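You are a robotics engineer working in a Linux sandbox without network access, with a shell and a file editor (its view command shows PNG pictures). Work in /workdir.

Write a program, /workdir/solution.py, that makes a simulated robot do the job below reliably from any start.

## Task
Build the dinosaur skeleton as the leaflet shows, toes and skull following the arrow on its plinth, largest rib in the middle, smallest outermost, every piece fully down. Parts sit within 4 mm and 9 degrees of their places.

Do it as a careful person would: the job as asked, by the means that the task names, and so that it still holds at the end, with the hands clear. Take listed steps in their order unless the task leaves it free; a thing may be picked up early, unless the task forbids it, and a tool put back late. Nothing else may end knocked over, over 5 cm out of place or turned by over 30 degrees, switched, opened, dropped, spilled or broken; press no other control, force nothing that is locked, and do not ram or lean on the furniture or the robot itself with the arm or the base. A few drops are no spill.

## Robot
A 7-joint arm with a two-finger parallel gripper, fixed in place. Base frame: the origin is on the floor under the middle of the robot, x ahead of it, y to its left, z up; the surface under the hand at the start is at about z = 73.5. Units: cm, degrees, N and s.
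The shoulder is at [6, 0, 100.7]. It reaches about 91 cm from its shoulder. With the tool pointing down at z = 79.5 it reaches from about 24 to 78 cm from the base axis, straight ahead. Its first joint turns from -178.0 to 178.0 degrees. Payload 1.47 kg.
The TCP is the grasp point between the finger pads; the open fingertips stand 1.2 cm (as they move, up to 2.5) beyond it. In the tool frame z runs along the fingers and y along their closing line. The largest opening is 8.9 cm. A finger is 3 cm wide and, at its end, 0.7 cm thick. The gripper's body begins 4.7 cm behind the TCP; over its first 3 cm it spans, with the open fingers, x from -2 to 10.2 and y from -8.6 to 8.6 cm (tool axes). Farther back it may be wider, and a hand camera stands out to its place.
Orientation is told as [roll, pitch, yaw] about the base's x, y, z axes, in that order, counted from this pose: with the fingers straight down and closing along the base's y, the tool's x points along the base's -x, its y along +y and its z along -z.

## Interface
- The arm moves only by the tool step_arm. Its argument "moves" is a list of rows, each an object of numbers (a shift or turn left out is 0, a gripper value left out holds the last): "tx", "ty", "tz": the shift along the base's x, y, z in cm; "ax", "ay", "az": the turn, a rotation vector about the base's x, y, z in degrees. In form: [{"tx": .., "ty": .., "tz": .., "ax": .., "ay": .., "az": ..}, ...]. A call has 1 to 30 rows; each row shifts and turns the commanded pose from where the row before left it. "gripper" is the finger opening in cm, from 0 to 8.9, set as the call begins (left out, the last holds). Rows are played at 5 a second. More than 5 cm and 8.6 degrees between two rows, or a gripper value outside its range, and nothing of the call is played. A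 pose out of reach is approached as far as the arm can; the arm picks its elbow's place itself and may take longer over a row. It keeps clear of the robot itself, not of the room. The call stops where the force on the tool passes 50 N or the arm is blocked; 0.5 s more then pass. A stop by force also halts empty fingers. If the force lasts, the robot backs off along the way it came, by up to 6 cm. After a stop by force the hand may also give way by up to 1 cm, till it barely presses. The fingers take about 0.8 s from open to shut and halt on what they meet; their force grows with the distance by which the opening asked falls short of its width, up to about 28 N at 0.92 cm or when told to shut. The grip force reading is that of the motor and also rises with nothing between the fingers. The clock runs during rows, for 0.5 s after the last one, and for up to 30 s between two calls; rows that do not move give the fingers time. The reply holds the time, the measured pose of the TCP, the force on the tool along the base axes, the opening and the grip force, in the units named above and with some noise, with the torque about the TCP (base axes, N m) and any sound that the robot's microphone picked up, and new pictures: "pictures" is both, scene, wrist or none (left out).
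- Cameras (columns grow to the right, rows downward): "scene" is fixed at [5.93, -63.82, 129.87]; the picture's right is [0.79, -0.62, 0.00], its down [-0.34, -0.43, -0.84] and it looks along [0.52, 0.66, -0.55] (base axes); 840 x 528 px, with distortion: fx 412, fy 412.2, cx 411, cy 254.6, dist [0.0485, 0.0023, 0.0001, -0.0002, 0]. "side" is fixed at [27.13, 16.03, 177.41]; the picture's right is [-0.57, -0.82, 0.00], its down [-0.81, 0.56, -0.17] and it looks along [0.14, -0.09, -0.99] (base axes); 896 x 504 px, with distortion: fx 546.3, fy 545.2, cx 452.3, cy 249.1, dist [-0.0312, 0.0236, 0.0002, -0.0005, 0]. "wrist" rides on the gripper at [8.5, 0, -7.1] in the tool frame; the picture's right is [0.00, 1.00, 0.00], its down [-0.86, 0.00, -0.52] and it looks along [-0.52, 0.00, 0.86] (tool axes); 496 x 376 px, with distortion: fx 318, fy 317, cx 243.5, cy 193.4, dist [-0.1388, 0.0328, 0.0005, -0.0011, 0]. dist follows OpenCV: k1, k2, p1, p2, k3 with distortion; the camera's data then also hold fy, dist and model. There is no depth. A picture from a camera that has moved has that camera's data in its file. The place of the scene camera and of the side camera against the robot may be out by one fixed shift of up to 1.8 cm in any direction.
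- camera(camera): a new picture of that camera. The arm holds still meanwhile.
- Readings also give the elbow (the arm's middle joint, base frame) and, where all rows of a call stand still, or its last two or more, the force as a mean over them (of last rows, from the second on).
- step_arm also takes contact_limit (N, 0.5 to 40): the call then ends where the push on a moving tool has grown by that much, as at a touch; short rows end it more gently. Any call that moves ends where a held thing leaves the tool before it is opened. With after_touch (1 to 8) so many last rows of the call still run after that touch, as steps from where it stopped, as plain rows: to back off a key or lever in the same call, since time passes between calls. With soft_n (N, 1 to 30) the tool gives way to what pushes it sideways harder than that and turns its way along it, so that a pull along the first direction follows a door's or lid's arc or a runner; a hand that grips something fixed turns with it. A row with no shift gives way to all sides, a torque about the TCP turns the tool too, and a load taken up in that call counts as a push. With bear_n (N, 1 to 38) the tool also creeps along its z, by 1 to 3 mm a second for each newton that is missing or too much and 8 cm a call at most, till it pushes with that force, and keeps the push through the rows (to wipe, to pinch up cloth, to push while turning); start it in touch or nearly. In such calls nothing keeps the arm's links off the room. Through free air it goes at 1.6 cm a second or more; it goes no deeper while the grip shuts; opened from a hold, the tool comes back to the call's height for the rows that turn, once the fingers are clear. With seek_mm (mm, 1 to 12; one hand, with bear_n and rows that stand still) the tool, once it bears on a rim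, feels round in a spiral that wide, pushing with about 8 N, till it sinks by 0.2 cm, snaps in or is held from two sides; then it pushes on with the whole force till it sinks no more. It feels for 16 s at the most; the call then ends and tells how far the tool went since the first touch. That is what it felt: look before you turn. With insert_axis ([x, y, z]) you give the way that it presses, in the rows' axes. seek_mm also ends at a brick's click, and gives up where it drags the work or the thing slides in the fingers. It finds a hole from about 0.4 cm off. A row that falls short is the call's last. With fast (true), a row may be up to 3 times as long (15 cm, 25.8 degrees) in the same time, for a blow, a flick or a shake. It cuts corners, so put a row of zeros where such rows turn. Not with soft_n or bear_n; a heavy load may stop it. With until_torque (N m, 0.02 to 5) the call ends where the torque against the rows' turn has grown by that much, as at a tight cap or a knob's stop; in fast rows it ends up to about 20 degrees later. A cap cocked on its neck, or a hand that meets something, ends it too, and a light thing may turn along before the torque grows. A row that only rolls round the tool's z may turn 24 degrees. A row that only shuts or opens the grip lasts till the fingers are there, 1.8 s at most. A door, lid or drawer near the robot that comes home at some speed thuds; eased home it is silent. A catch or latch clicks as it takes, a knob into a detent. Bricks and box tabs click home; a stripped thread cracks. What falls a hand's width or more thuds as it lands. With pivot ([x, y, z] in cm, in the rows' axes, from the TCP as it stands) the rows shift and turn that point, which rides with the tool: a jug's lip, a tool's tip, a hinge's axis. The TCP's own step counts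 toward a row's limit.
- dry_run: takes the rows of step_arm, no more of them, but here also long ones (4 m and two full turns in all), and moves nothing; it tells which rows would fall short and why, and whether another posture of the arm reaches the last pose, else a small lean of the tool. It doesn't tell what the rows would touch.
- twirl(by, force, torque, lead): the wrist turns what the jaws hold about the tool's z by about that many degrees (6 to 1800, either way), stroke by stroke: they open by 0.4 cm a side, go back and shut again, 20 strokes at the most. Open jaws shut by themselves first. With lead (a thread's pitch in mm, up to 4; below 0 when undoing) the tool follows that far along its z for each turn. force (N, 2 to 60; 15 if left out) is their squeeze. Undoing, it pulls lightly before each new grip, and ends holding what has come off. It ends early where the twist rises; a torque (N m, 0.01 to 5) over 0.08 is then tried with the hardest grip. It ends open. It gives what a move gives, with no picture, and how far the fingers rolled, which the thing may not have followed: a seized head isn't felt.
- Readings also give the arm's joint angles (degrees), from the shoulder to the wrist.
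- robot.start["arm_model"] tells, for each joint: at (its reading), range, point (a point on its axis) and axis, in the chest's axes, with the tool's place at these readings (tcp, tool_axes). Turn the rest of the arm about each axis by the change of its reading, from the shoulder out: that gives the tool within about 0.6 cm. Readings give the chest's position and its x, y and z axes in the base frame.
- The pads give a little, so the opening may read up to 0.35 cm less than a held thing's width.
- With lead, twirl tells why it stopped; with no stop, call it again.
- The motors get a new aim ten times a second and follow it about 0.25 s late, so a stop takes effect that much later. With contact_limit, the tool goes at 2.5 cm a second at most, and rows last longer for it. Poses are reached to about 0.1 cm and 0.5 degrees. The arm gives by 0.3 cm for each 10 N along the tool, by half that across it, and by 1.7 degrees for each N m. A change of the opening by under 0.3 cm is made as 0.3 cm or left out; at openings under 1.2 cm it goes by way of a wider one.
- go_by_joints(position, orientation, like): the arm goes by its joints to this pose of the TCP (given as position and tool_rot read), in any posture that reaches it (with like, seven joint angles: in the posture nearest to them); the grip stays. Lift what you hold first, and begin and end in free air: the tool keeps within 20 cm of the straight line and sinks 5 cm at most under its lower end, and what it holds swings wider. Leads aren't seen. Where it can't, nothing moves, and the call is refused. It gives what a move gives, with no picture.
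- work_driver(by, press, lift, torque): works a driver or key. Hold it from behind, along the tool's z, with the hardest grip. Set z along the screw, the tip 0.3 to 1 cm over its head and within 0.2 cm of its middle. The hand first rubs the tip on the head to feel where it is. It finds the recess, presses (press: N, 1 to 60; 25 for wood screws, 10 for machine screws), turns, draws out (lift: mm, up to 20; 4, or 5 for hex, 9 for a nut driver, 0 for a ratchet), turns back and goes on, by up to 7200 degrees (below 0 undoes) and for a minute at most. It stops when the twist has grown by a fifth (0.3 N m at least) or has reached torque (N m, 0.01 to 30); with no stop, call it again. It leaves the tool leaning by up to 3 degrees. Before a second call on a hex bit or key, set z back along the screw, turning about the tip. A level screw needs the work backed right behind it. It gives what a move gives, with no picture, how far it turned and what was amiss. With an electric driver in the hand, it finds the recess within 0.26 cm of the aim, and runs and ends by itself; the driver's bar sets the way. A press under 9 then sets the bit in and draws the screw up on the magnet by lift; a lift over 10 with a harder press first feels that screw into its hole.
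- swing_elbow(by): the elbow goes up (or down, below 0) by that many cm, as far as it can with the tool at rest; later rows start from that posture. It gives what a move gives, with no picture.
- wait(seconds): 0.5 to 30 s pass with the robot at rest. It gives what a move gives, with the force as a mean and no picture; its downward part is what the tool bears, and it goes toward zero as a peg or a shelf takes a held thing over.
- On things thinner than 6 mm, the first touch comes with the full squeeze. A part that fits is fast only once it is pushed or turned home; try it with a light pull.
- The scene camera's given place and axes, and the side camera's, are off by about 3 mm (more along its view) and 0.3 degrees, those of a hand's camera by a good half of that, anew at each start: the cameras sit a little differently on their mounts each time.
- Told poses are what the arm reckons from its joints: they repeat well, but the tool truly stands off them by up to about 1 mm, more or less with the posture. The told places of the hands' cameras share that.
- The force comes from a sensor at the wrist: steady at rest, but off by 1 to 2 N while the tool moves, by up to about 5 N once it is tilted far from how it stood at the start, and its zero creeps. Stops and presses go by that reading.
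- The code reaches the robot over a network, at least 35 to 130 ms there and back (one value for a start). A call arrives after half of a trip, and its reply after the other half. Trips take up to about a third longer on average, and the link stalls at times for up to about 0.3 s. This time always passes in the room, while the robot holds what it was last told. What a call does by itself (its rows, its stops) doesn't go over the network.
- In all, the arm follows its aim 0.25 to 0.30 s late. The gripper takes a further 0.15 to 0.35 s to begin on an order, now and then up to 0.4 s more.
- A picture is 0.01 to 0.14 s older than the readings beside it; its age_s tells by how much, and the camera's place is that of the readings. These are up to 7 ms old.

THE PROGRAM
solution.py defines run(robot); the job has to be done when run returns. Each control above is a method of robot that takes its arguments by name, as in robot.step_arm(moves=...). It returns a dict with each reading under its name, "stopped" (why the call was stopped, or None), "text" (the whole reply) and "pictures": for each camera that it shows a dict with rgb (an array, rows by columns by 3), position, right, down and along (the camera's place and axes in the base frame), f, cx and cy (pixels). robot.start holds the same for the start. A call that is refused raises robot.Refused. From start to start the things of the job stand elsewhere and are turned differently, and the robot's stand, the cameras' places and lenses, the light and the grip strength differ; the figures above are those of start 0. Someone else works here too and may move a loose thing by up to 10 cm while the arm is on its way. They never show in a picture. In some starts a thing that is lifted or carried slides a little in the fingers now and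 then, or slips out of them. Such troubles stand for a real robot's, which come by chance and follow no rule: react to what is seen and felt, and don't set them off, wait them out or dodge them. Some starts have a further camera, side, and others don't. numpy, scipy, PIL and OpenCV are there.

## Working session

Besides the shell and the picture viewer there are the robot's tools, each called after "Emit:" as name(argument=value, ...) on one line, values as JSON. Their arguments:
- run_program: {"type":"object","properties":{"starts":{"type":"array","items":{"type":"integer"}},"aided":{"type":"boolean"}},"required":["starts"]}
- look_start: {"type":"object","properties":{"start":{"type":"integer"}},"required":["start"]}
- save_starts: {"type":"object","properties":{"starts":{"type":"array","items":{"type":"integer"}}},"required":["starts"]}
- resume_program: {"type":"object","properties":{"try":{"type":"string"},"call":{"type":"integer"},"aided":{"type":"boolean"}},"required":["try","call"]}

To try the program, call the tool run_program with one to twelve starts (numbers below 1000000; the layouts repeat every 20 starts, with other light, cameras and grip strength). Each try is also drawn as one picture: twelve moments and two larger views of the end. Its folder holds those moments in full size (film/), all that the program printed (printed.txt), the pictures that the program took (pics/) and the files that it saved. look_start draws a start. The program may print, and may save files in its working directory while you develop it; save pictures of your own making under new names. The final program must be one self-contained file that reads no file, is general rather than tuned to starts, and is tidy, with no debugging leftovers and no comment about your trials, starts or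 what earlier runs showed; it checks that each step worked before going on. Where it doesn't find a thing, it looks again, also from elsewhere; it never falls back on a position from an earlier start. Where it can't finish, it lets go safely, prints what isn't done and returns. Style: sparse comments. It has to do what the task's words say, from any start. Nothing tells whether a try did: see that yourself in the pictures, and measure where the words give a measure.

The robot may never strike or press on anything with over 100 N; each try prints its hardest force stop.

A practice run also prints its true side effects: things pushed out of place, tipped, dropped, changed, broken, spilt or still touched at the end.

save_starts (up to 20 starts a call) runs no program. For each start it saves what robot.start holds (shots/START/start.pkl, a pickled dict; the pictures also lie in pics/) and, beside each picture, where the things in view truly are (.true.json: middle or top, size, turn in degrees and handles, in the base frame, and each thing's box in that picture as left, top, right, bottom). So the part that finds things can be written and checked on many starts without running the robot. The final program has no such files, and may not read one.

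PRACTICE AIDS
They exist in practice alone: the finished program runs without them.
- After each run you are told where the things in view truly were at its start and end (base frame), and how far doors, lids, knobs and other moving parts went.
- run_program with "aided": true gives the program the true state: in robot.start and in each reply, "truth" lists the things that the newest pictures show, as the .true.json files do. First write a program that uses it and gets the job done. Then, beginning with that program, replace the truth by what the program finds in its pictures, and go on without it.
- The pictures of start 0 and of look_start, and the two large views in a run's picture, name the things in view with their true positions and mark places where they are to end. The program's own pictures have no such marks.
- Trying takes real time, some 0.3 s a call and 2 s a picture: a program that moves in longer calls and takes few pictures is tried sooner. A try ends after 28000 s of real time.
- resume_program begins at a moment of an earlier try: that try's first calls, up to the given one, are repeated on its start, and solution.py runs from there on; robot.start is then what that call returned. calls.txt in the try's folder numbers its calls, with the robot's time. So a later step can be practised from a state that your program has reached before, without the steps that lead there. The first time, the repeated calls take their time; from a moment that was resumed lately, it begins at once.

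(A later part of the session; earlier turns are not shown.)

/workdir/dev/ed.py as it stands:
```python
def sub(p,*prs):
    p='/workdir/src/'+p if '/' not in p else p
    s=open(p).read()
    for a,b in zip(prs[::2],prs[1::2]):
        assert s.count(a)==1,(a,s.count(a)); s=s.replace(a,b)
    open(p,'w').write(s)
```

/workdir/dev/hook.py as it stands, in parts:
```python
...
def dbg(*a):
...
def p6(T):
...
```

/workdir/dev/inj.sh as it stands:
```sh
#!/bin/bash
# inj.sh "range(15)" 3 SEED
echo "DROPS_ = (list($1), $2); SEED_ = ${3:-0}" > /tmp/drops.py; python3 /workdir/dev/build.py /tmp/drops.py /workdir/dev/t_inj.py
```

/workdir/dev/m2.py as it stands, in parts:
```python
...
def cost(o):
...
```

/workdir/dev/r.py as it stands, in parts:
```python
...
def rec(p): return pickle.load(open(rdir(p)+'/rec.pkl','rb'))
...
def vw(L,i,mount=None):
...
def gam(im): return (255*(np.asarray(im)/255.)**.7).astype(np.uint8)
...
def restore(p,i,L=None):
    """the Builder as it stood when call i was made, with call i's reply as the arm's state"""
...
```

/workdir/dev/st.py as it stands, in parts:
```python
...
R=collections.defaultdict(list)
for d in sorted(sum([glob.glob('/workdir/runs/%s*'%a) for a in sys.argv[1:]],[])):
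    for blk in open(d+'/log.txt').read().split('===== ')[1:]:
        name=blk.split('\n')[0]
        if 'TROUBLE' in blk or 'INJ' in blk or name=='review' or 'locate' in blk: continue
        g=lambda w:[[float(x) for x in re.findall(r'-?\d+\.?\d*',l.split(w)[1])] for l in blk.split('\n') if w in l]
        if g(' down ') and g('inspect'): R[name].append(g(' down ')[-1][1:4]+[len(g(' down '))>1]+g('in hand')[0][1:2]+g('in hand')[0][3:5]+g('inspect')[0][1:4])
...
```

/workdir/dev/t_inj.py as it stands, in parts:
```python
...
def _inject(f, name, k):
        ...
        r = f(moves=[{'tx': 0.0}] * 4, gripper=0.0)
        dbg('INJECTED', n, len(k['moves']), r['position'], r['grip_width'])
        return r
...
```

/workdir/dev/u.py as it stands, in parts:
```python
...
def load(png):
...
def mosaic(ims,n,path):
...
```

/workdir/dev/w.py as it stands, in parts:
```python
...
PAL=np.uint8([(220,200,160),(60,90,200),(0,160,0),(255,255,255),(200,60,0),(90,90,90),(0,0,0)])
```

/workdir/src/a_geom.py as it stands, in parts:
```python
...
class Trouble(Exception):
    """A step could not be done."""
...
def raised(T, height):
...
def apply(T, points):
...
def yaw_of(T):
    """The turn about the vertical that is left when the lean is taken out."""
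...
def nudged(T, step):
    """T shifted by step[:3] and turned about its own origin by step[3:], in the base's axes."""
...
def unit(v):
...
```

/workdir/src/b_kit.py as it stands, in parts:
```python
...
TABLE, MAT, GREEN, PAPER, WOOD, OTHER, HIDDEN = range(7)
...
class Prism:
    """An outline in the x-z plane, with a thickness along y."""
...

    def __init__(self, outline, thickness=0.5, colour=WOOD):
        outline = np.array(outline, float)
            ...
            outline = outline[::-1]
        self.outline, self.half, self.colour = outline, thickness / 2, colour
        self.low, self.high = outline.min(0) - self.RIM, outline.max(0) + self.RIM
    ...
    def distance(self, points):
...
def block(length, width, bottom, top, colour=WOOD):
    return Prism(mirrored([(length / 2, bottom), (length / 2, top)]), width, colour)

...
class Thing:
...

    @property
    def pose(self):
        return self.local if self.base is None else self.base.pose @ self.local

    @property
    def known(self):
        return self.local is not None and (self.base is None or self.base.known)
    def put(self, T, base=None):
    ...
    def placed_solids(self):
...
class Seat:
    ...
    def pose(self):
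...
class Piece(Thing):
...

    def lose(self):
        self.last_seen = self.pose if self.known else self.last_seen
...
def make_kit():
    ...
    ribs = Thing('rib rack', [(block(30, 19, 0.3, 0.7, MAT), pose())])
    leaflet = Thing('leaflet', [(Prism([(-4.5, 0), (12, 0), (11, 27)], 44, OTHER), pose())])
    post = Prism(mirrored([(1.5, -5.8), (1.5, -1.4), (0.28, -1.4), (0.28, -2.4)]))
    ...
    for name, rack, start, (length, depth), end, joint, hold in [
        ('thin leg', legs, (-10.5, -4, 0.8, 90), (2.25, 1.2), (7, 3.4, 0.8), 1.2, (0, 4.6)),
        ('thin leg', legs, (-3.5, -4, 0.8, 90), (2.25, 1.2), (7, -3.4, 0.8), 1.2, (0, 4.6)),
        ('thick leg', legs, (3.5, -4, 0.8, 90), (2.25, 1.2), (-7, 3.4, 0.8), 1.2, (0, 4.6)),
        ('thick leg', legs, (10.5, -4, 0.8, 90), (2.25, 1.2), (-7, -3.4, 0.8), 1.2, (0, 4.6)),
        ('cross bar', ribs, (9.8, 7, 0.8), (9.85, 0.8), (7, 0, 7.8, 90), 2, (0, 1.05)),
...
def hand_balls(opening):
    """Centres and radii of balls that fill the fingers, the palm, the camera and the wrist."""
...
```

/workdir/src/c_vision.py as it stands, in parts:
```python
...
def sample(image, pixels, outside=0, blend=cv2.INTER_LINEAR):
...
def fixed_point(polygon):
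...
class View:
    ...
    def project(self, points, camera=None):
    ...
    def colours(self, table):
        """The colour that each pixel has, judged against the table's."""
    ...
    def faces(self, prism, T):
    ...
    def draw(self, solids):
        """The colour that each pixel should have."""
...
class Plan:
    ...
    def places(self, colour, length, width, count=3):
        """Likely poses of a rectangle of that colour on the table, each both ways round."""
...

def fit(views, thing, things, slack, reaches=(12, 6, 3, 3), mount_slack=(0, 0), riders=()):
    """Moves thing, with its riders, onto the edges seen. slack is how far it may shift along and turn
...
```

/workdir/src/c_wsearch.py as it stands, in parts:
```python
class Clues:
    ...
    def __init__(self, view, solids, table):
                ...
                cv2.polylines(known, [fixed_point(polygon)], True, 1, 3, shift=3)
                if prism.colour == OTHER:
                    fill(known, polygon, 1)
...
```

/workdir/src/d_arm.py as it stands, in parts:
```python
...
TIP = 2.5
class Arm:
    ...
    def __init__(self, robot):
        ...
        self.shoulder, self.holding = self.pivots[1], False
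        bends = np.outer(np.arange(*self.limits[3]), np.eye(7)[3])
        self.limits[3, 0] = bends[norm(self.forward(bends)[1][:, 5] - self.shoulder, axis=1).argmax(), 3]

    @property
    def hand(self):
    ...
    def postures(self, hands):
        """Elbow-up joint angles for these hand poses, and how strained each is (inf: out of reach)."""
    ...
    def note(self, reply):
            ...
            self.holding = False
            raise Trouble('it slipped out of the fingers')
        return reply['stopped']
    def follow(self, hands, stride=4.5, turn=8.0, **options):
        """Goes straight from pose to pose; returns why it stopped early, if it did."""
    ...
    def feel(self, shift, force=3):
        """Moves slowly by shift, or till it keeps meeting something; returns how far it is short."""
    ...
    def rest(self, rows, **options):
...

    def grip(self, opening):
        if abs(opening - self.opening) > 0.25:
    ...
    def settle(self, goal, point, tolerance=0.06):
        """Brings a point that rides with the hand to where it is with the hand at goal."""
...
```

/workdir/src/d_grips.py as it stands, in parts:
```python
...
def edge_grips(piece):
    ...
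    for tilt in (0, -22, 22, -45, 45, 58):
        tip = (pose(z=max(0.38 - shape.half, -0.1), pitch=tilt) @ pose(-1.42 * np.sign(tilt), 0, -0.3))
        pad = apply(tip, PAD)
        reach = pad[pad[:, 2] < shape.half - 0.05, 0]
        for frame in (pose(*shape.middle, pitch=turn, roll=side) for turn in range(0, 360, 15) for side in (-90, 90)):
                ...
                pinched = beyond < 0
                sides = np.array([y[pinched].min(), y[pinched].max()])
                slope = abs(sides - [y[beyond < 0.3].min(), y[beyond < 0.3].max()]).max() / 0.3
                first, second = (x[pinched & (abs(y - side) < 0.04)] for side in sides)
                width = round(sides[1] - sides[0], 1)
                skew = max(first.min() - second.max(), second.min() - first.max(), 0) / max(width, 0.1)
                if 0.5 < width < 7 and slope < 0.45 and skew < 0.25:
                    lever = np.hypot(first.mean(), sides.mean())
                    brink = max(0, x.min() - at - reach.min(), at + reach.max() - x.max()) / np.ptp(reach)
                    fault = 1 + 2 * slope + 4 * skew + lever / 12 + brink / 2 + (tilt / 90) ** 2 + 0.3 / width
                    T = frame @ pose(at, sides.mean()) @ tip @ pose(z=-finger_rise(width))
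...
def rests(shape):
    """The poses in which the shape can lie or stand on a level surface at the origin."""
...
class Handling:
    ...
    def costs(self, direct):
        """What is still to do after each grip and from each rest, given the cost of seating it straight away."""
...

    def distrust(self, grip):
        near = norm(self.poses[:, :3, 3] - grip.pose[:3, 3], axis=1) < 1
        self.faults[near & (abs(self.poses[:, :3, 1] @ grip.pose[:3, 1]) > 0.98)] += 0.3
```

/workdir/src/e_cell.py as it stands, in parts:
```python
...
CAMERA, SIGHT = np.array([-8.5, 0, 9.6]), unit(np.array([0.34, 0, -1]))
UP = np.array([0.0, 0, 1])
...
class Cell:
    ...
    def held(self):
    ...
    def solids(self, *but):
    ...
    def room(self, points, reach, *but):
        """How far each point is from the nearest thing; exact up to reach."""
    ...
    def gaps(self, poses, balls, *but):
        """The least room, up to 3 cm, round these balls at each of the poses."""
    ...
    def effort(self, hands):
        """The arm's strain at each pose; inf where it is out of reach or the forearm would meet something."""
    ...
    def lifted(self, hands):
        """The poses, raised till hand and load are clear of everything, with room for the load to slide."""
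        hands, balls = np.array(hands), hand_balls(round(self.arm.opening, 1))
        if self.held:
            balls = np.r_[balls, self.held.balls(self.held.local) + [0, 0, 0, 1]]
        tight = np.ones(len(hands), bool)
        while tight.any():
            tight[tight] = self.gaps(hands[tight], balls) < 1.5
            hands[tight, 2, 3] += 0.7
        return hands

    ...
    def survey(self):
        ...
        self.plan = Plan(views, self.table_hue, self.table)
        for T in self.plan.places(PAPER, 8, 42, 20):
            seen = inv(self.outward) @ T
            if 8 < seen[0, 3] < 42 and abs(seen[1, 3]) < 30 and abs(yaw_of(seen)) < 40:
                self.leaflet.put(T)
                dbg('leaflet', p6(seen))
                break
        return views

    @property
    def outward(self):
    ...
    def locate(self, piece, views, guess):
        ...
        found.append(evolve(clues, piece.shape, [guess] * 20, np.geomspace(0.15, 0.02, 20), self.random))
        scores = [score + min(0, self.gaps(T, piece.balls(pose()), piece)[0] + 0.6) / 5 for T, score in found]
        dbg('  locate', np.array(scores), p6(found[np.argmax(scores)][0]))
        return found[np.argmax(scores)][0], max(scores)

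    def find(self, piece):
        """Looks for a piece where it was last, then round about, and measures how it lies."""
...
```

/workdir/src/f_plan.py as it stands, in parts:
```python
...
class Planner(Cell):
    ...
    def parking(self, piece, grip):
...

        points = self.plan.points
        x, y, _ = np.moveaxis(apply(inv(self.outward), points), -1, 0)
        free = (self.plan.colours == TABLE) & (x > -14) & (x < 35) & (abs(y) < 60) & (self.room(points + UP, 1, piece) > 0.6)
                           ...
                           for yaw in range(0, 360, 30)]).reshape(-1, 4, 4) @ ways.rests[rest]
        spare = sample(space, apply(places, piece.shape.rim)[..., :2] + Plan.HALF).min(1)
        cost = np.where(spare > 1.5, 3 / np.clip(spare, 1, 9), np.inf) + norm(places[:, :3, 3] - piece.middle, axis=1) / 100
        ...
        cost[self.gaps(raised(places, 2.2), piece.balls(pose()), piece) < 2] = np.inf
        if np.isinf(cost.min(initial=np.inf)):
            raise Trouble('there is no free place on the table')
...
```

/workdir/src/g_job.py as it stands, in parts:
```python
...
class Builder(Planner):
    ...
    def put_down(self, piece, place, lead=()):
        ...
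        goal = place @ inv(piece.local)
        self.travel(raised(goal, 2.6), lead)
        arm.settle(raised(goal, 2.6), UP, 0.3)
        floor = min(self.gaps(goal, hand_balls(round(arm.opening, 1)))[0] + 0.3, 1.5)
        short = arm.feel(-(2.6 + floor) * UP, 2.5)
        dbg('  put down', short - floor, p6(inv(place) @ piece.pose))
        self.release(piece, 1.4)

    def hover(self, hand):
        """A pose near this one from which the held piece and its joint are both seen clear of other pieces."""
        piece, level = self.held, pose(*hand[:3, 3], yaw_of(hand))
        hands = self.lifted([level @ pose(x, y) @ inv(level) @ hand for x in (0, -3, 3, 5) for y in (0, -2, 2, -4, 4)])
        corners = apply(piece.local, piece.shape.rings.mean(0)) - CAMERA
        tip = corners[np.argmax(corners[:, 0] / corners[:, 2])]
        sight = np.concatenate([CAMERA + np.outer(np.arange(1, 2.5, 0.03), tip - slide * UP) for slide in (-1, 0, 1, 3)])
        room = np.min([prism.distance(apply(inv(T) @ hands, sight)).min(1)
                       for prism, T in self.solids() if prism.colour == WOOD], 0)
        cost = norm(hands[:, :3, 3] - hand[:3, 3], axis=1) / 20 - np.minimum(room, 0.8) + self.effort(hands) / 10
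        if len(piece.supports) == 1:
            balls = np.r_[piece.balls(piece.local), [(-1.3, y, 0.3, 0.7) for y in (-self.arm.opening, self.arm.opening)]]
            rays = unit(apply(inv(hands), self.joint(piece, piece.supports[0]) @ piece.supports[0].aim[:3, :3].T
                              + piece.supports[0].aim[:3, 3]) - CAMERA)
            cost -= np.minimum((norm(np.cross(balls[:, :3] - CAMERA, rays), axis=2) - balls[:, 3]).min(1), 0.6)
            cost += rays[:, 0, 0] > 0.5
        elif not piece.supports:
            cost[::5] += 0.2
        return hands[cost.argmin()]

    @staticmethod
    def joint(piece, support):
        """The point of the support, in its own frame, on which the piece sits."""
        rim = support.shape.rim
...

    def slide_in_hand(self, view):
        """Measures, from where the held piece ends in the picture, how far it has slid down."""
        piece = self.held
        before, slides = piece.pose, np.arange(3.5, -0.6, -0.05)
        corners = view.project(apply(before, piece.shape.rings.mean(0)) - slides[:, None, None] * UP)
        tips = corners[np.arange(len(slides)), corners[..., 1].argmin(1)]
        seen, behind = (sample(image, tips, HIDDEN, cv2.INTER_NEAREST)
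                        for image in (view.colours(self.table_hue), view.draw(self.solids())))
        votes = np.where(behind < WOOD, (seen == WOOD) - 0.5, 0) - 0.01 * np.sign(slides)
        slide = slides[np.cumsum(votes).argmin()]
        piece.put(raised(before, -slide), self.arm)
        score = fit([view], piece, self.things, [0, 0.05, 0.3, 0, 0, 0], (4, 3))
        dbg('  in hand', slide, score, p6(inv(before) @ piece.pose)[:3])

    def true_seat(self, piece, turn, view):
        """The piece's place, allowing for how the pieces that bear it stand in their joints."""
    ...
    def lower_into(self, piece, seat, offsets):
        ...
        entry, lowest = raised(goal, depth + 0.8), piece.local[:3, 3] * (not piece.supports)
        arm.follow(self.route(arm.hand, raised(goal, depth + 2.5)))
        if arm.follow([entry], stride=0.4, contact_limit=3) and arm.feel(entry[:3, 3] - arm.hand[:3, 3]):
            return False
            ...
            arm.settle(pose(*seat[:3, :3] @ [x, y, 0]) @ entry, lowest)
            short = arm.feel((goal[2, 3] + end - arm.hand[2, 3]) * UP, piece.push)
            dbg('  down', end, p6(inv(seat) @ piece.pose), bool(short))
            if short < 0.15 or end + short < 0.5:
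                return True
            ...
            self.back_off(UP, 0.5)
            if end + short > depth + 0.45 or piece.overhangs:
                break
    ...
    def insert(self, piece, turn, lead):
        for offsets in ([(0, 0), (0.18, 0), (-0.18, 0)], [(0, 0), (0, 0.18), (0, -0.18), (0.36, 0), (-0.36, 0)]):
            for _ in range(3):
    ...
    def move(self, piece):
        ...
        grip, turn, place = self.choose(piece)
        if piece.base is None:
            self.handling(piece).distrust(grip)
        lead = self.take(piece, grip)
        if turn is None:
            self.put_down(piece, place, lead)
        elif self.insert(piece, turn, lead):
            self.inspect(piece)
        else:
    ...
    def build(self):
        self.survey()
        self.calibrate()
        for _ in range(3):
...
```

View /tmp/p.png

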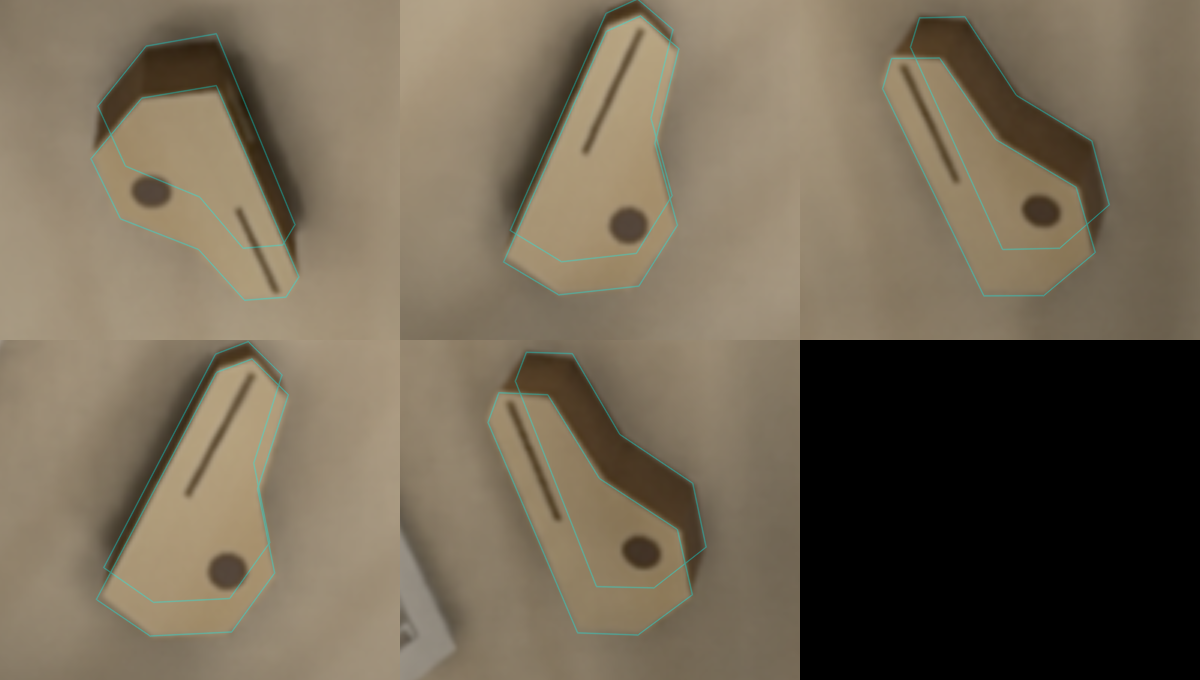

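```bash
cd /workdir && python3 - <<'E'
exec(open('/workdir/dev/r.py').read())
L=rec('020_start212'); ims=[]
for i in (12,721,952):
    b,_=restore('020_start212',max(i,40)+1,L); v=vw(L,i,b.mount); im=gam(v.rgb)
    for pr,T in b.leaflet.placed_solids():
        for poly in v.faces(pr,T): cv2.polylines(im,[fixed_point(poly)],True,(255,0,0),1,cv2.LINE_AA,3)
    ims.append(im)
for run in ('020_start211','020_start212','020_start209'):
    b,L=restore(run,40); im=PAL[b.plan.colours]; im[b.room(b.plan.points+UP,1)<.3]//=2
    ims.append(cv2.resize(im[30:200,100:221][::-1],(536,416),interpolation=cv2.INTER_NEAREST)); print(b.table_hue)
mosaic(ims,3,'/tmp/p.png')
E
```

```text
[ 0.327 -0.118  4.748]
[ 0.373 -0.13   4.877]
[ 0.466 -0.185  4.853]
```

View /tmp/p.png

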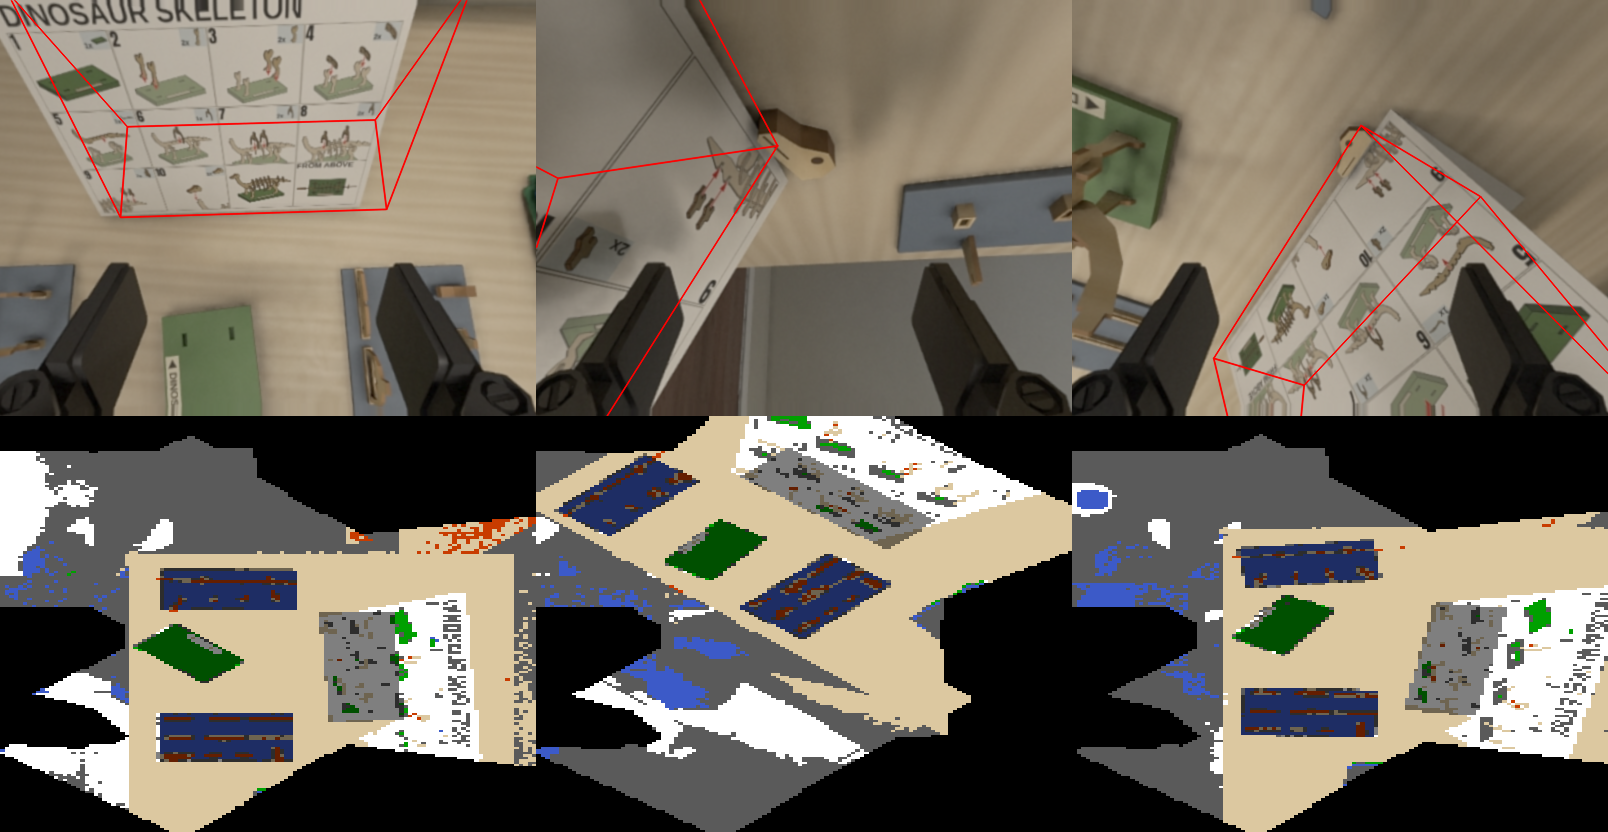

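```bash
cd /workdir && cat > /tmp/a.py <<'E'
exec(open('/workdir/dev/r.py').read())
rng=np.random.default_rng(0)
for run,ids in (('020_start212',list(range(13))+list(range(596,760))),('020_start209',list(range(260))),('020_start211',range(13)),('020_start203',range(13))):
    b,L=restore(run,40); vs=[vw(L,i,b.mount) for i in ids if L[i][1].get('pictures')]
    ms=[np.float32([-1,-1,0,1,0,0,0])[v.colours(b.table_hue)] for v in vs]
    u,s=(a.ravel() for a in np.meshgrid(np.arange(-27,27.1,.5),np.arange(-4,22,.7)))
    def sc(x):
        T=b.outward@pose(x[0],x[1],0,x[2]); a=np.radians(x[3]); P=apply(T,np.c_[s*np.sin(a),u,s*np.cos(a)])
        w=np.clip((x[4]/2-abs(u))*2,0,1)*np.clip(s*1.5,0,1)
        return sum(sample(m,v.project(P))@w for m,v in zip(ms,vs))
    x=np.r_[p6(inv(b.outward)@b.leaflet.pose)[[0,1,3]]-[4,0,0],28,42]
    from scipy.optimize import minimize
    def sc2(x):
        T=b.outward@pose(x[0],x[1],0,x[2]); a=np.radians(x[3]); t=np.arange(1,20,.5); uu=np.arange(-18,18,.5); tot=0
        for d in (.3,.8,1.5,3):
          for sg in (1,-1):
            U=np.r_[t*0+x[4]/2-sg*d,t*0-x[4]/2+sg*d,uu]; S=np.r_[t,t,uu*0+sg*d]; P=apply(T,np.c_[S*np.sin(a),U,S*np.cos(a)])
            tot+=sg*sum(sample(m,v.project(P)).sum() for m,v in zip(ms,vs))
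        return -tot
    for _ in range(2): x=minimize(sc2,x,method='Nelder-Mead',options=dict(initial_simplex=x+np.r_[np.zeros((1,5)),np.eye(5)*3],maxfev=300)).x
    print(run,len(vs),x.round(1),p6(inv(b.outward)@b.leaflet.pose)[[0,1,3]])
E
python3 /tmp/a.py
```

```text
020_start212 46 [23.9 -2.2  2.4 28.7 42.5] [28.224 -5.762  2.027]
020_start209 69 [ 25.1  -7.  -11.3  29.   42.7] [28.986 -7.835 -9.063]
020_start211 5 [22.  -2.3  3.5 29.4 42.3] [26.392 -1.458  3.662]
020_start203 5 [23.4  1.4 -8.5 29.7 42.5] [27.282 -1.024 -8.806]
```

```bash
cd /workdir && cat > /tmp/a.py <<'E'
import glob,pickle,re,numpy as np
np.set_printoptions(precision=0,suppress=True,linewidth=200); n=0
for d in sorted(glob.glob('/workdir/runs/01[89]*')+glob.glob('/workdir/runs/020*')):
    L=pickle.load(open(d+'/rec.pkl','rb'))
    for i,(name,k,r) in enumerate(L):
        if name=='go_by_joints':
            n+=1
            if isinstance(r,str): print(d[-3:],i,r[:150]); continue
            if abs(np.array(r['joint angles'])-k['like']).max()>25: print(d[-3:],i,np.array(L[i-1][2]['joint angles']),np.array(k['like']),np.array(r['joint angles']),np.array(k['position']+k['orientation']))
print(n, L[0][2]['arm_model']['range'])
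E
python3 /tmp/a.py
```

```text
207 181 [ 43.  -1.  30. 108. -20.  74. -83.] [ 64.  -0.   0. 105.  -0.  75.  82.] [ 37.   0.  27. 105.   0.  75.  82.] [ 27.  43. 104.   0.   0. 162.]
618 [[-175.0, 175.0], [-116.0, 118.0], [-175.0, 175.0], [-3.0, 181.0], [-175.0, 175.0], [-95.0, 178.0], [-175.0, 175.0]]
```

```bash
cd /workdir && python3 - <<'E'
exec(open('/workdir/dev/r.py').read())
np.set_printoptions(precision=0)
b,L=restore('020_start209',168); print(L[167][2]['joint angles']); 
for i in (168,169,170): print(i,len(L[i][1].get('moves',[])),L[i][2]['time_s'],L[i][2]['joint angles'],L[i][2]['tool_rot'],[l[:300] for l in L[i][2]['text'].split('\n')[:1]+L[i][2]['text'].split('\n')[12:]])
b.arm.state=L[167][2]; T=b.arm.hand@pose(z=TIP); H=[]
for m in L[168][1]['moves']: T=nudged(T,list(m.values())); H.append(T@pose(z=-TIP))
print(b.arm.postures(H[::3])[0])
for i in range(159,168): print(i,L[i][0],L[i][2]['joint angles'])
E
```

```text
[-106.8, -56.5, 116.7, 149.8, -26.1, -50.5, 66.8]
168 20 391.7 [-162.9, -70.2, 119.6, 74.4, -103.3, -94.6, 175.5] [-18.2, -23.9, 139.5] ['time_s: 391.7', 'chest axes: [[1.0, 0.0, 0.0], [0.0, 1.0, 0.0], [0.0, 0.0, 1.0]]']
169 29 395.8 [-163.3, -73.1, 120.5, 74.2, -101.3, -93.0, 174.1] [-18.2, -24.0, 139.6] ['time_s: 395.8', "stopped in row 18: the force on the tool changed by as much as was asked; the commanded pose now lies on the row's line, as far along as the tool got"]
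170 14 396.9 [-163.2, -73.2, 120.4, 74.2, -101.2, -93.0, 174.1] [-18.2, -24.0, 139.6] ['time_s: 396.9', "stopped in row 3: the force on the tool changed by as much as was asked; the commanded pose now lies on the row's line, as far along as the tool got"]
[[ 20.  30.   0. 152.  18. -46.   1.]
 [ 21.  26.   0. 153.  19. -44.  -1.]
 [  9.  13.   0. 153.  -4. -22.  20.]
 [  8.  10.   0. 139.  56.  14. -24.]
 [ -3.  16.   0. 127.  39.  39.  -1.]
 [-10.  27.   0. 109.  33.  63.  16.]
 [-15.  43.   0.  87.  30.  87.  33.]]
159 step_arm [14.1, 15.3, -17.9, 129.9, 63.8, 44.5, 100.4]
160 step_arm [13.7, -6.6, -19.5, 120.0, 37.5, 62.5, 131.7]
161 go_by_joints [10.9, -22.8, -0.5, 147.8, -32.3, 12.1, 37.9]
162 step_arm [-90.9, -33.1, 94.6, 153.3, -41.7, -32.2, 63.5]
163 step_arm [-104.8, -53.1, 113.7, 150.9, -28.5, -48.0, 66.9]
164 step_arm [-105.9, -54.7, 115.1, 150.4, -27.7, -49.4, 66.7]
165 step_arm [-106.8, -56.6, 116.8, 149.8, -26.0, -50.5, 66.9]
166 step_arm [-106.8, -56.6, 116.8, 149.8, -26.0, -50.5, 66.8]
167 step_arm [-106.8, -56.5, 116.7, 149.8, -26.1, -50.5, 66.8]
```

```bash
cd /workdir && python3 - <<'E'
exec(open('dev/ed.py').read())
sub('b_kit.py',"Prism([(-4.5, 0), (12, 0), (11, 27)], 44, OTHER)","Prism([(-0.7, 0), (15, 0), (14.4, 27)], 44, OTHER)",
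"(-10.5, -4, 0.8, 90)","(-10.5, -4.05, 0.8, 90)","(-3.5, -4, 0.8, 90)","(-3.5, -4.05, 0.8, 90)","(3.5, -4, 0.8, 90)","(3.5, -4.05, 0.8, 90)","(10.5, -4, 0.8, 90)","(10.5, -4.05, 0.8, 90)",
"def __init__(self, outline, thickness=0.5, colour=WOOD):","def __init__(self, outline, thickness=0.5, colour=WOOD, plain=True):",
"self.outline, self.half, self.colour = outline, thickness / 2, colour","self.outline, self.half, self.colour, self.plain = outline, thickness / 2, colour, plain",
"44, OTHER)","44, OTHER, plain=False)",
"(length / 2, top)]), width, colour)","(length / 2, top)]), width, colour, plain=colour in (GREEN, MAT))")
sub('c_wsearch.py',"if prism.colour == OTHER:","if not prism.plain:")
sub('d_arm.py',"axis=1).argmax(), 3]\n","axis=1).argmax(), 3]\n        self.limits[5, 0] = 12\n",
"        bends = np.outer","        # The elbow and the wrist are kept short of straight.\n        bends = np.outer")
sub('d_grips.py',"tip = (pose(z=max(0.38 - shape.half, -0.1), pitch=tilt) @ pose(-1.42 * np.sign(tilt), 0, -0.3))","tip = pose(z=0.38 - shape.half, pitch=tilt) @ pose(-1.42 * np.sign(tilt), 0, -0.3)",
"pad[pad[:, 2] < shape.half - 0.05, 0]","pad[pad[:, 2] < 0.2, 0]",
"""                sides = np.array([y[pinched].min(), y[pinched].max()])
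                slope = abs(sides - [y[beyond < 0.3].min(), y[beyond < 0.3].max()]).max() / 0.3
""","""                sides, *shifted = (np.array([y[beyond < by].min(), y[beyond < by].max()]) for by in (0, -0.25, 0.25))
                slope = abs(shifted - sides).max() / 0.25
""","slope < 0.45 and skew < 0.25","slope < 0.4 and skew < 0.2","fault = 1 + 2 * slope + 4 * skew","fault = 1 + 3 * slope + 5 * skew",
"def distrust(self, grip):","def distrust(self, grip, by):","> 0.98)] += 0.3","> 0.98)] += by")
sub('c_vision.py','''def fit(views''','''def place_leaflet(views, table, frame, rng):
    """The pose of the leaflet's foot, somewhere ahead in this frame, at which its rim parts paper from the rest."""
    across, up = np.meshgrid(np.arange(-24.5, 25), np.arange(-3.5, 14))
    inside = np.minimum(21.2 - abs(across), up)
    points = np.stack([0.485 * up, across, 0.875 * up], -1)[inside < 4]
    papers = [np.float32(view.colours(table) == PAPER) for view in views]
    guesses = rng.uniform((8, -25, -35), (40, 25, 35), (1500, 3))
    for step in (3, 2, 1, 0.5, 0.3, 0):
        poses = frame @ nudged(np.eye(4), np.insert(guesses, [2, 2, 2], 0, axis=1))
        scores = sum(sample(paper, view.project(apply(poses, points))) @ np.sign(inside[inside < 4])
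                     for view, paper in zip(views, papers))
        guesses = np.repeat(guesses[np.argsort(-scores)[:10]], 30, 0) + rng.normal(0, step, (300, 3))
    return poses[scores.argmax()] if scores.max() > len(points) / 8 else None


def fit(views''')
sub('e_cell.py','''        for T in self.plan.places(PAPER, 8, 42, 20):
            seen = inv(self.outward) @ T
            if 8 < seen[0, 3] < 42 and abs(seen[1, 3]) < 30 and abs(yaw_of(seen)) < 40:
                self.leaflet.put(T)
                dbg('leaflet', p6(seen))
                break
        return views
''','''        self.leaflet.put(place_leaflet(views, self.table_hue, self.outward, self.random))
        dbg('leaflet', p6(inv(self.outward) @ self.leaflet.pose))
''',
'''        if self.held:
            balls = np.r_[balls, self.held.balls(self.held.local) + [0, 0, 0, 1]]
        tight = np.ones(len(hands), bool)
        while tight.any():
            tight[tight] = self.gaps(hands[tight], balls) < 1.5
''','''        load = self.held.balls(self.held.local) if self.held else balls[:0]
        slides = np.arange(0, min(load[:, 2].max(initial=0), 4) + 1, 1.5)
        tight = np.ones(len(hands), bool)
        while tight.any():
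            tight[tight] = np.min([self.gaps(hands[tight], balls),
                                   *(self.gaps(raised(hands[tight], -slide), load) for slide in slides)], 0) < 1.5
''',
'''        scores = [score + min(0, self.gaps(T, piece.balls(pose()), piece)[0] + 0.6) / 5 for T, score in found]
''','''        scores = [score - self.doubt(piece, T) for T, score in found]
''',
'''    def find(self, piece):''','''    def doubt(self, piece, T):
        """What speaks against the piece resting at T: lying within something, in mid-air or far away."""
        gap = self.gaps(T, piece.balls(pose()), piece)[0]
        return (max(0, -0.6 - gap) + max(0, gap - 0.3 - piece.shape.half) + (norm(T[:3, 3] - self.arm.shoulder) > 90)) / 5

    def find(self, piece):''')
sub('f_plan.py',"        points = self.plan.points\n","        points = self.plan.points * [1, 1, 0] + self.table * UP\n",
"""        spare = sample(""","""        if not len(places):
            raise Trouble('there is no free place on the table')
        spare = sample(""","np.isinf(cost.min(initial=np.inf))","np.isinf(cost.min())")
E
cat > /tmp/a.py <<'E'
exec(open('/workdir/dev/r.py').read())
for run in ('020_start212','020_start209','020_start211','020_start203','019_start207'):
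    b,L=restore(run,12); vs=[vw(L,i,b.mount) for i in range(13) if L[i][1].get('pictures')]; t=time.time()
    print(p6(inv(b.outward)@place_leaflet(vs,b.table_hue,b.outward,b.random))[[0,1,3]].round(1),round(time.time()-t,2))
for k in (0,2,4,6,7,8,10,12,14):
    p=b.pieces[k]; h=b.handling(p); after,resting=h.costs(b.seating(p)[0].min(0)); c=np.where(h.suits[:,0],h.faults+after,99); g=h.grips[c.argmin()]
    print(p.name,[(int(p6(r)[4]) if abs(r[2,1])<.5 else 'F',round(float(v),1)) for r,v in zip(h.rests[1:],resting[1:])],p6(g.pose).round(1),g.width,round(g.fault,2))
E
python3 /tmp/a.py
```

```text
[23.9 -1.8  1.7] 0.67
[ 25.   -6.9 -10.9] 0.58
[22.  -2.4  3.7] 0.53
[23.6  1.4 -8.1] 0.63
[22.9  0.7  8.8] 0.51
thin leg [('F', 4.8), (85, 4.0), (0, 6.6), (-88, 4.1), (0, 1.5)] [ -0.1  -0.9   6.2  90.  -45.   -0. ] 2.5 1.79
thick leg [('F', 4.5), (88, 4.1), (0, 6.6), (-83, 4.0), (0, 1.5)] [ -0.8  -0.9   5.8  63.4 -37.8  39.2] 4.0 1.48
cross bar [('F', 6.9), (85, 4.0), (0, 6.5), (-85, 4.0), (0, 1.5)] [  -0.6   -0.9    1.5 -135.     0.   -90. ] 2.1 1.44
backbone [('F', 5.7), (-19, 11.5), (4, 1.5)] [  12.5   -0.9    2.8 -104.5   43.1  -20.8] 1.8 2.74
large rib [('F', 4.7), (50, 8.6), (0, 11.1), (-50, 8.6), (0, 1.5)] [  0.   -0.9   6.6  90.  -45.   -0. ] 1.4 1.69
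medium rib [('F', 4.6), (57, 8.3), (0, 7.6), (-57, 8.3), (0, 1.5)] [  0.   -0.5   0.8 -90.   45.    0. ] 6.8 1.56
small rib [('F', 4.6), (65, 10.4), (0, 7.7), (-65, 10.4), (0, 1.5)] [  0.   -0.9   4.2  90.  -45.   -0. ] 1.4 1.62
tail bone [('F', 4.8), (75, 3.1), (61, 5.7), (0, 8.1), (-61, 5.7), (-75, 3.1), (0, 1.5)] [  0.   -0.9   1.6 -90.   45.    0. ] 1.4 1.75
skull [('F', 8.9), (0, 2.5), (26, 10.2), (-58, 7.7), (-80, 5.2)] [   0.1   -0.4    1.3 -135.     0.   -90. ] 2.6 2.18
```

```bash
cd /workdir && python3 - <<'E'
import pickle,numpy as np
L=pickle.load(open('runs/020_start212/rec.pkl','rb'))
print([k for k in L[565][2]]); print([l for l in L[565][2]['text'].split('\n') if 'mean' in l])
E
```

```text
['stopped', 'text', 'time_s', 'position', 'tool_rot', 'ft_force', 'mean force', 'torque', 'grip_width', 'grasp_force', 'joint angles', 'elbow', "joints allow a turn about the tool's z of", 'chest position', 'chest axes', 'heard', 'truth', 'pictures', 'snap']
['mean force: [-0.03, 0.17, -0.08]']
```

```bash
cd /workdir && python3 - <<'E'
exec(open('dev/ed.py').read())
sub('d_arm.py','''    def grip(self, opening):''','''    def force(self):
        self.rest(4)
        return np.array(self.state['mean force'])

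    def grip(self, opening):''')
sub('b_kit.py','''    def lose(self):''','''    @property
    def overlap(self):
        """How far it can slide down in the fingers that hold it."""
        return min(apply(self.local, self.shape.rim)[:, 2].max(), 4.5)

    def lose(self):''')
sub('e_cell.py','''        hands, balls = np.array(hands), hand_balls(round(self.arm.opening, 1))
        load = self.held.balls(self.held.local) if self.held else balls[:0]
        slides = np.arange(0, min(load[:, 2].max(initial=0), 4) + 1, 1.5)
        tight = np.ones(len(hands), bool)
        while tight.any():
            tight[tight] = np.min([self.gaps(hands[tight], balls),
                                   *(self.gaps(raised(hands[tight], -slide), load) for slide in slides)], 0) < 1.5
''','''        hands, bodies = np.array(hands), [(0, hand_balls(round(self.arm.opening, 1)))]
        if piece := self.held:
            bodies += [(slide, piece.balls(piece.local)) for slide in np.linspace(0, max(piece.overlap - 0.5, 1), 3)]
        tight = np.ones(len(hands), bool)
        while tight.any():
            tight[tight] = np.min([self.gaps(raised(hands[tight], -slide), balls) for slide, balls in bodies], 0) < 1.6
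''')
s=open('src/g_job.py').read()
a=s.index('    def hover('); b=s.index('    @staticmethod')
s=s[:a]+'''    def hover(self, hand):
        """A pose near this one from which the held piece and its joint are both seen clear of other pieces."""
        piece, level = self.held, pose(*hand[:3, 3], yaw_of(hand))
        shifts = [(x, y) for x in (0, -3, 3, 6) for y in (0, -2, 2, -4, 4, -6.5, 6.5)]
        hands = self.lifted([level @ pose(*shift) @ inv(level) @ hand for shift in shifts])
        corners = apply(piece.local, piece.shape.rings.mean(0)) - CAMERA
        tip = corners[np.argmax(corners[:, 0] / corners[:, 2])]
        sight = np.concatenate([CAMERA + np.outer(np.arange(1, 3.5, 0.03), tip - slide * hand[2, :3])
                                for slide in (-1, 0, 1, 3)])
        room = np.min([prism.distance(apply(inv(T) @ hands, sight)).min(1)
                       for prism, T in self.solids() if prism.colour >= WOOD], 0)
        cost = norm(hands[:, :3, 3] - hand[:3, 3], axis=1) / 20 - np.minimum(room, 0.8) + self.effort(hands) / 10
        if len(piece.supports) == 1:
            support = piece.supports[0]
            balls = np.r_[piece.balls(piece.local), [(-1.3, y, 0.3, 0.7) for y in (-self.arm.opening, self.arm.opening)]]
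            rays = unit(apply(inv(hands) @ support.aim, self.joint(piece, support)) - CAMERA)
            cost -= np.minimum((norm(np.cross(balls[:, :3] - CAMERA, rays), axis=2) - balls[:, 3]).min(1), 0.6)
            cost += rays[:, 0, 0] > 0.5
        else:
            cost += [0.2 * (y == 0) for _, y in shifts]
        return hands[cost.argmin()]

'''+s[b:]
a=s.index('    def slide_in_hand('); b=s.index('    def true_seat')
s=s[:a]+'''    def slide_in_hand(self, view):
        """Measures, from where the held piece ends in the picture, how far it has slid down."""
        piece = self.held
        before, slides = piece.pose, np.arange(piece.overlap, -0.6, -0.05)
        corners = view.project(apply(before, piece.shape.rings.mean(0)) - slides[:, None, None] * UP)
        tips = corners[np.arange(len(slides)), corners[..., 1].argmin(1)]
        seen, behind = (sample(image, tips, HIDDEN, cv2.INTER_NEAREST)
                        for image in (view.colours(self.table_hue), cv2.dilate(view.draw(self.solids()), np.ones((5, 5)))))
        votes = np.where(behind < WOOD, (seen == WOOD) - 0.5, 0) * norm(np.gradient(tips, axis=0), axis=1)
        piece.put(raised(before, -slides[np.cumsum(votes - 0.06 * np.sign(slides)).argmin()]), self.arm)
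        dbg('  slid', (before - piece.pose)[2, 3]) if abs(before - piece.pose)[2, 3] > 0.5 else 0
        fit([view], piece, self.things, [0, 0.05, 0.3, 0, 0, 0], (4, 3))
        dbg('  in hand', 0, 0, p6(inv(before) @ piece.pose)[:3])

'''+s[b:]
open('src/g_job.py','w').write(s)
sub('g_job.py','''        arm.follow(self.route(arm.hand, raised(goal, depth + 2.5)))
        if arm.follow([entry], stride=0.4,''','''        arm.follow(self.route(arm.hand, self.lifted([raised(goal, depth + 2.5)])[0]))
        if arm.follow([entry], stride=0.5,''',
'''            short = arm.feel((goal[2, 3] + end - arm.hand[2, 3]) * UP, piece.push)
            dbg('  down', end, p6(inv(seat) @ piece.pose), bool(short))
''','''            unloaded = piece.overhangs and arm.force()
            short = arm.feel((goal[2, 3] + end - arm.hand[2, 3]) * UP, piece.push)
            dbg('  down', end, p6(inv(seat) @ piece.pose), bool(short), piece.overhangs and arm.force() - unloaded)
            if piece.overhangs:
                return not short and norm(arm.force() - unloaded) < 0.8
''',''' > depth + 0.45 or piece.overhangs:''',''' > depth + 0.45:''',
'''([(0, 0), (0.18, 0), (-0.18, 0)], [(0, 0), (0, 0.18), (0, -0.18), (0.36, 0), (-0.36, 0)]):''',
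'''([(0, 0), (-0.12, 0), (0.12, 0)], [(0, 0), (-0.24, 0), (0.24, 0), (0, -0.15), (0, 0.15)],
                        [(0, 0), (-0.15, 0), (0.15, 0), (-0.4, 0), (0.4, 0)]):''',
'''        self.travel(raised(goal, 2.6), lead)
        arm.settle(raised(goal, 2.6), UP, 0.3)
        floor = min(self.gaps(goal, hand_balls(round(arm.opening, 1)))[0] + 0.3, 1.5)
        short = arm.feel(-(2.6 + floor) * UP, 2.5)
        dbg('  put down', short - floor, p6(inv(place) @ piece.pose))
''','''        above = self.lifted([goal])[0]
        self.travel(above, lead)
        arm.settle(above, UP, 0.3)
        floor = min(self.gaps(goal, hand_balls(round(arm.opening, 1)))[0] + 0.3, 1.5)
        arm.feel((goal[2, 3] - floor - arm.hand[2, 3]) * UP, 2.5)
        dbg('  put down', p6(inv(place) @ piece.pose))
''','''        if piece.base is None:
            self.handling(piece).distrust(grip)
        lead = self.take(piece, grip)
        if turn is None:
            self.put_down(piece, place, lead)
''','''        if piece.base is None:
            self.handling(piece).distrust(grip, 1)
        lead = self.take(piece, grip)
        if turn is None:
            self.put_down(piece, place, lead)
            self.handling(piece).distrust(grip, -0.8)
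''')
E
cat > dev/s.py <<'E'
"""s.py PREFIX [v]: what is out of the ordinary in each log"""
import sys,glob,re
f=lambda v,d=1:' '.join('%g'%(round(x,d)+0) for x in v)
for d in sorted(glob.glob('/workdir/runs/%s*'%sys.argv[1])):
    out='';name=''
    for l in open(d+'/log.txt'):
        if l[0]!='[':
            if 'Error' in l: out+='\n'+l[:200]
            continue
        l=re.sub(r'\s+',' ',l).strip(); body=l.split('] ',1)[-1]; n=[float(x) for x in re.findall(r'-?\d+\.?\d*',body)]; i=int(l[1:].split()[0])
        w=body.split(' ')[0]
        if w=='=====': name='\n%d %s:'%(i,body[6:]); continue
        m=lambda a,b:max(map(abs,n[a:b]+[0]))
        t={'spot':lambda:i>15 and body[:40],'leaflet':lambda:0,'TODO':lambda:0,'cpu':lambda:0,'calibrate':lambda:not(n[1]>.93 and abs(n[10]-73.5)<.15) and body,
           'choose':lambda:n[1]>1.2 and 'ch %.1f w%g l%d'%(n[1],n[9],n[11]),'parking':lambda:'park%d'%n[0],'felt':lambda:n[0]>.45 and body,'put':lambda:m(0,3)>.3 and body,
           'locate':lambda:'L%d %.2f (%s r%d)'%(i,max(n[:3]),f(n[3:6]),n[8]),'INJECTED':lambda:'INJ','TROUBLE':lambda:'T%d:'%i+' '.join(body.split()[-4:]).replace('out of the fingers','slip'),
           'track':lambda:not(n[0]>.6 and m(1,4)<.45) and '%d %s'%(i,body),'gripped':lambda:not(abs(n[0]-.49)<.06 or abs(n[0]-1.47)<.06) and 'g%g'%n[0],
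           'in':lambda:abs(n[4])>.5 and 'inhand%d %g'%(i,n[4]),'support':lambda:m(1,4)>.25 and body,'slid':lambda:0,
           'down':lambda:not(n[3]<max(.4,n[0]+.2) and m(7,10)<.5) and 'dn%d(%s%s)'%(i,f(n[1:4],2),' F '+f(n[7:10]) if n[7:] else ''),
           'inspect':lambda:not('True' in l and n[0]>.62 and m(1,4)<.25) and 'insp%d %.2f (%s) %s'%(i,n[0],f(n[1:4],2),' '.join(body.split()[-2:]))}.get(w,lambda:'%d %s'%(i,body))()
        if t: out+=name+' '+t+';'; name=''
    print('##',d.split('/')[-1],out)
E
dev/inj.sh "[4,5,7,8,9,10,11,12,13,14,14,14]" 3 1
```

```text
(no output)
```

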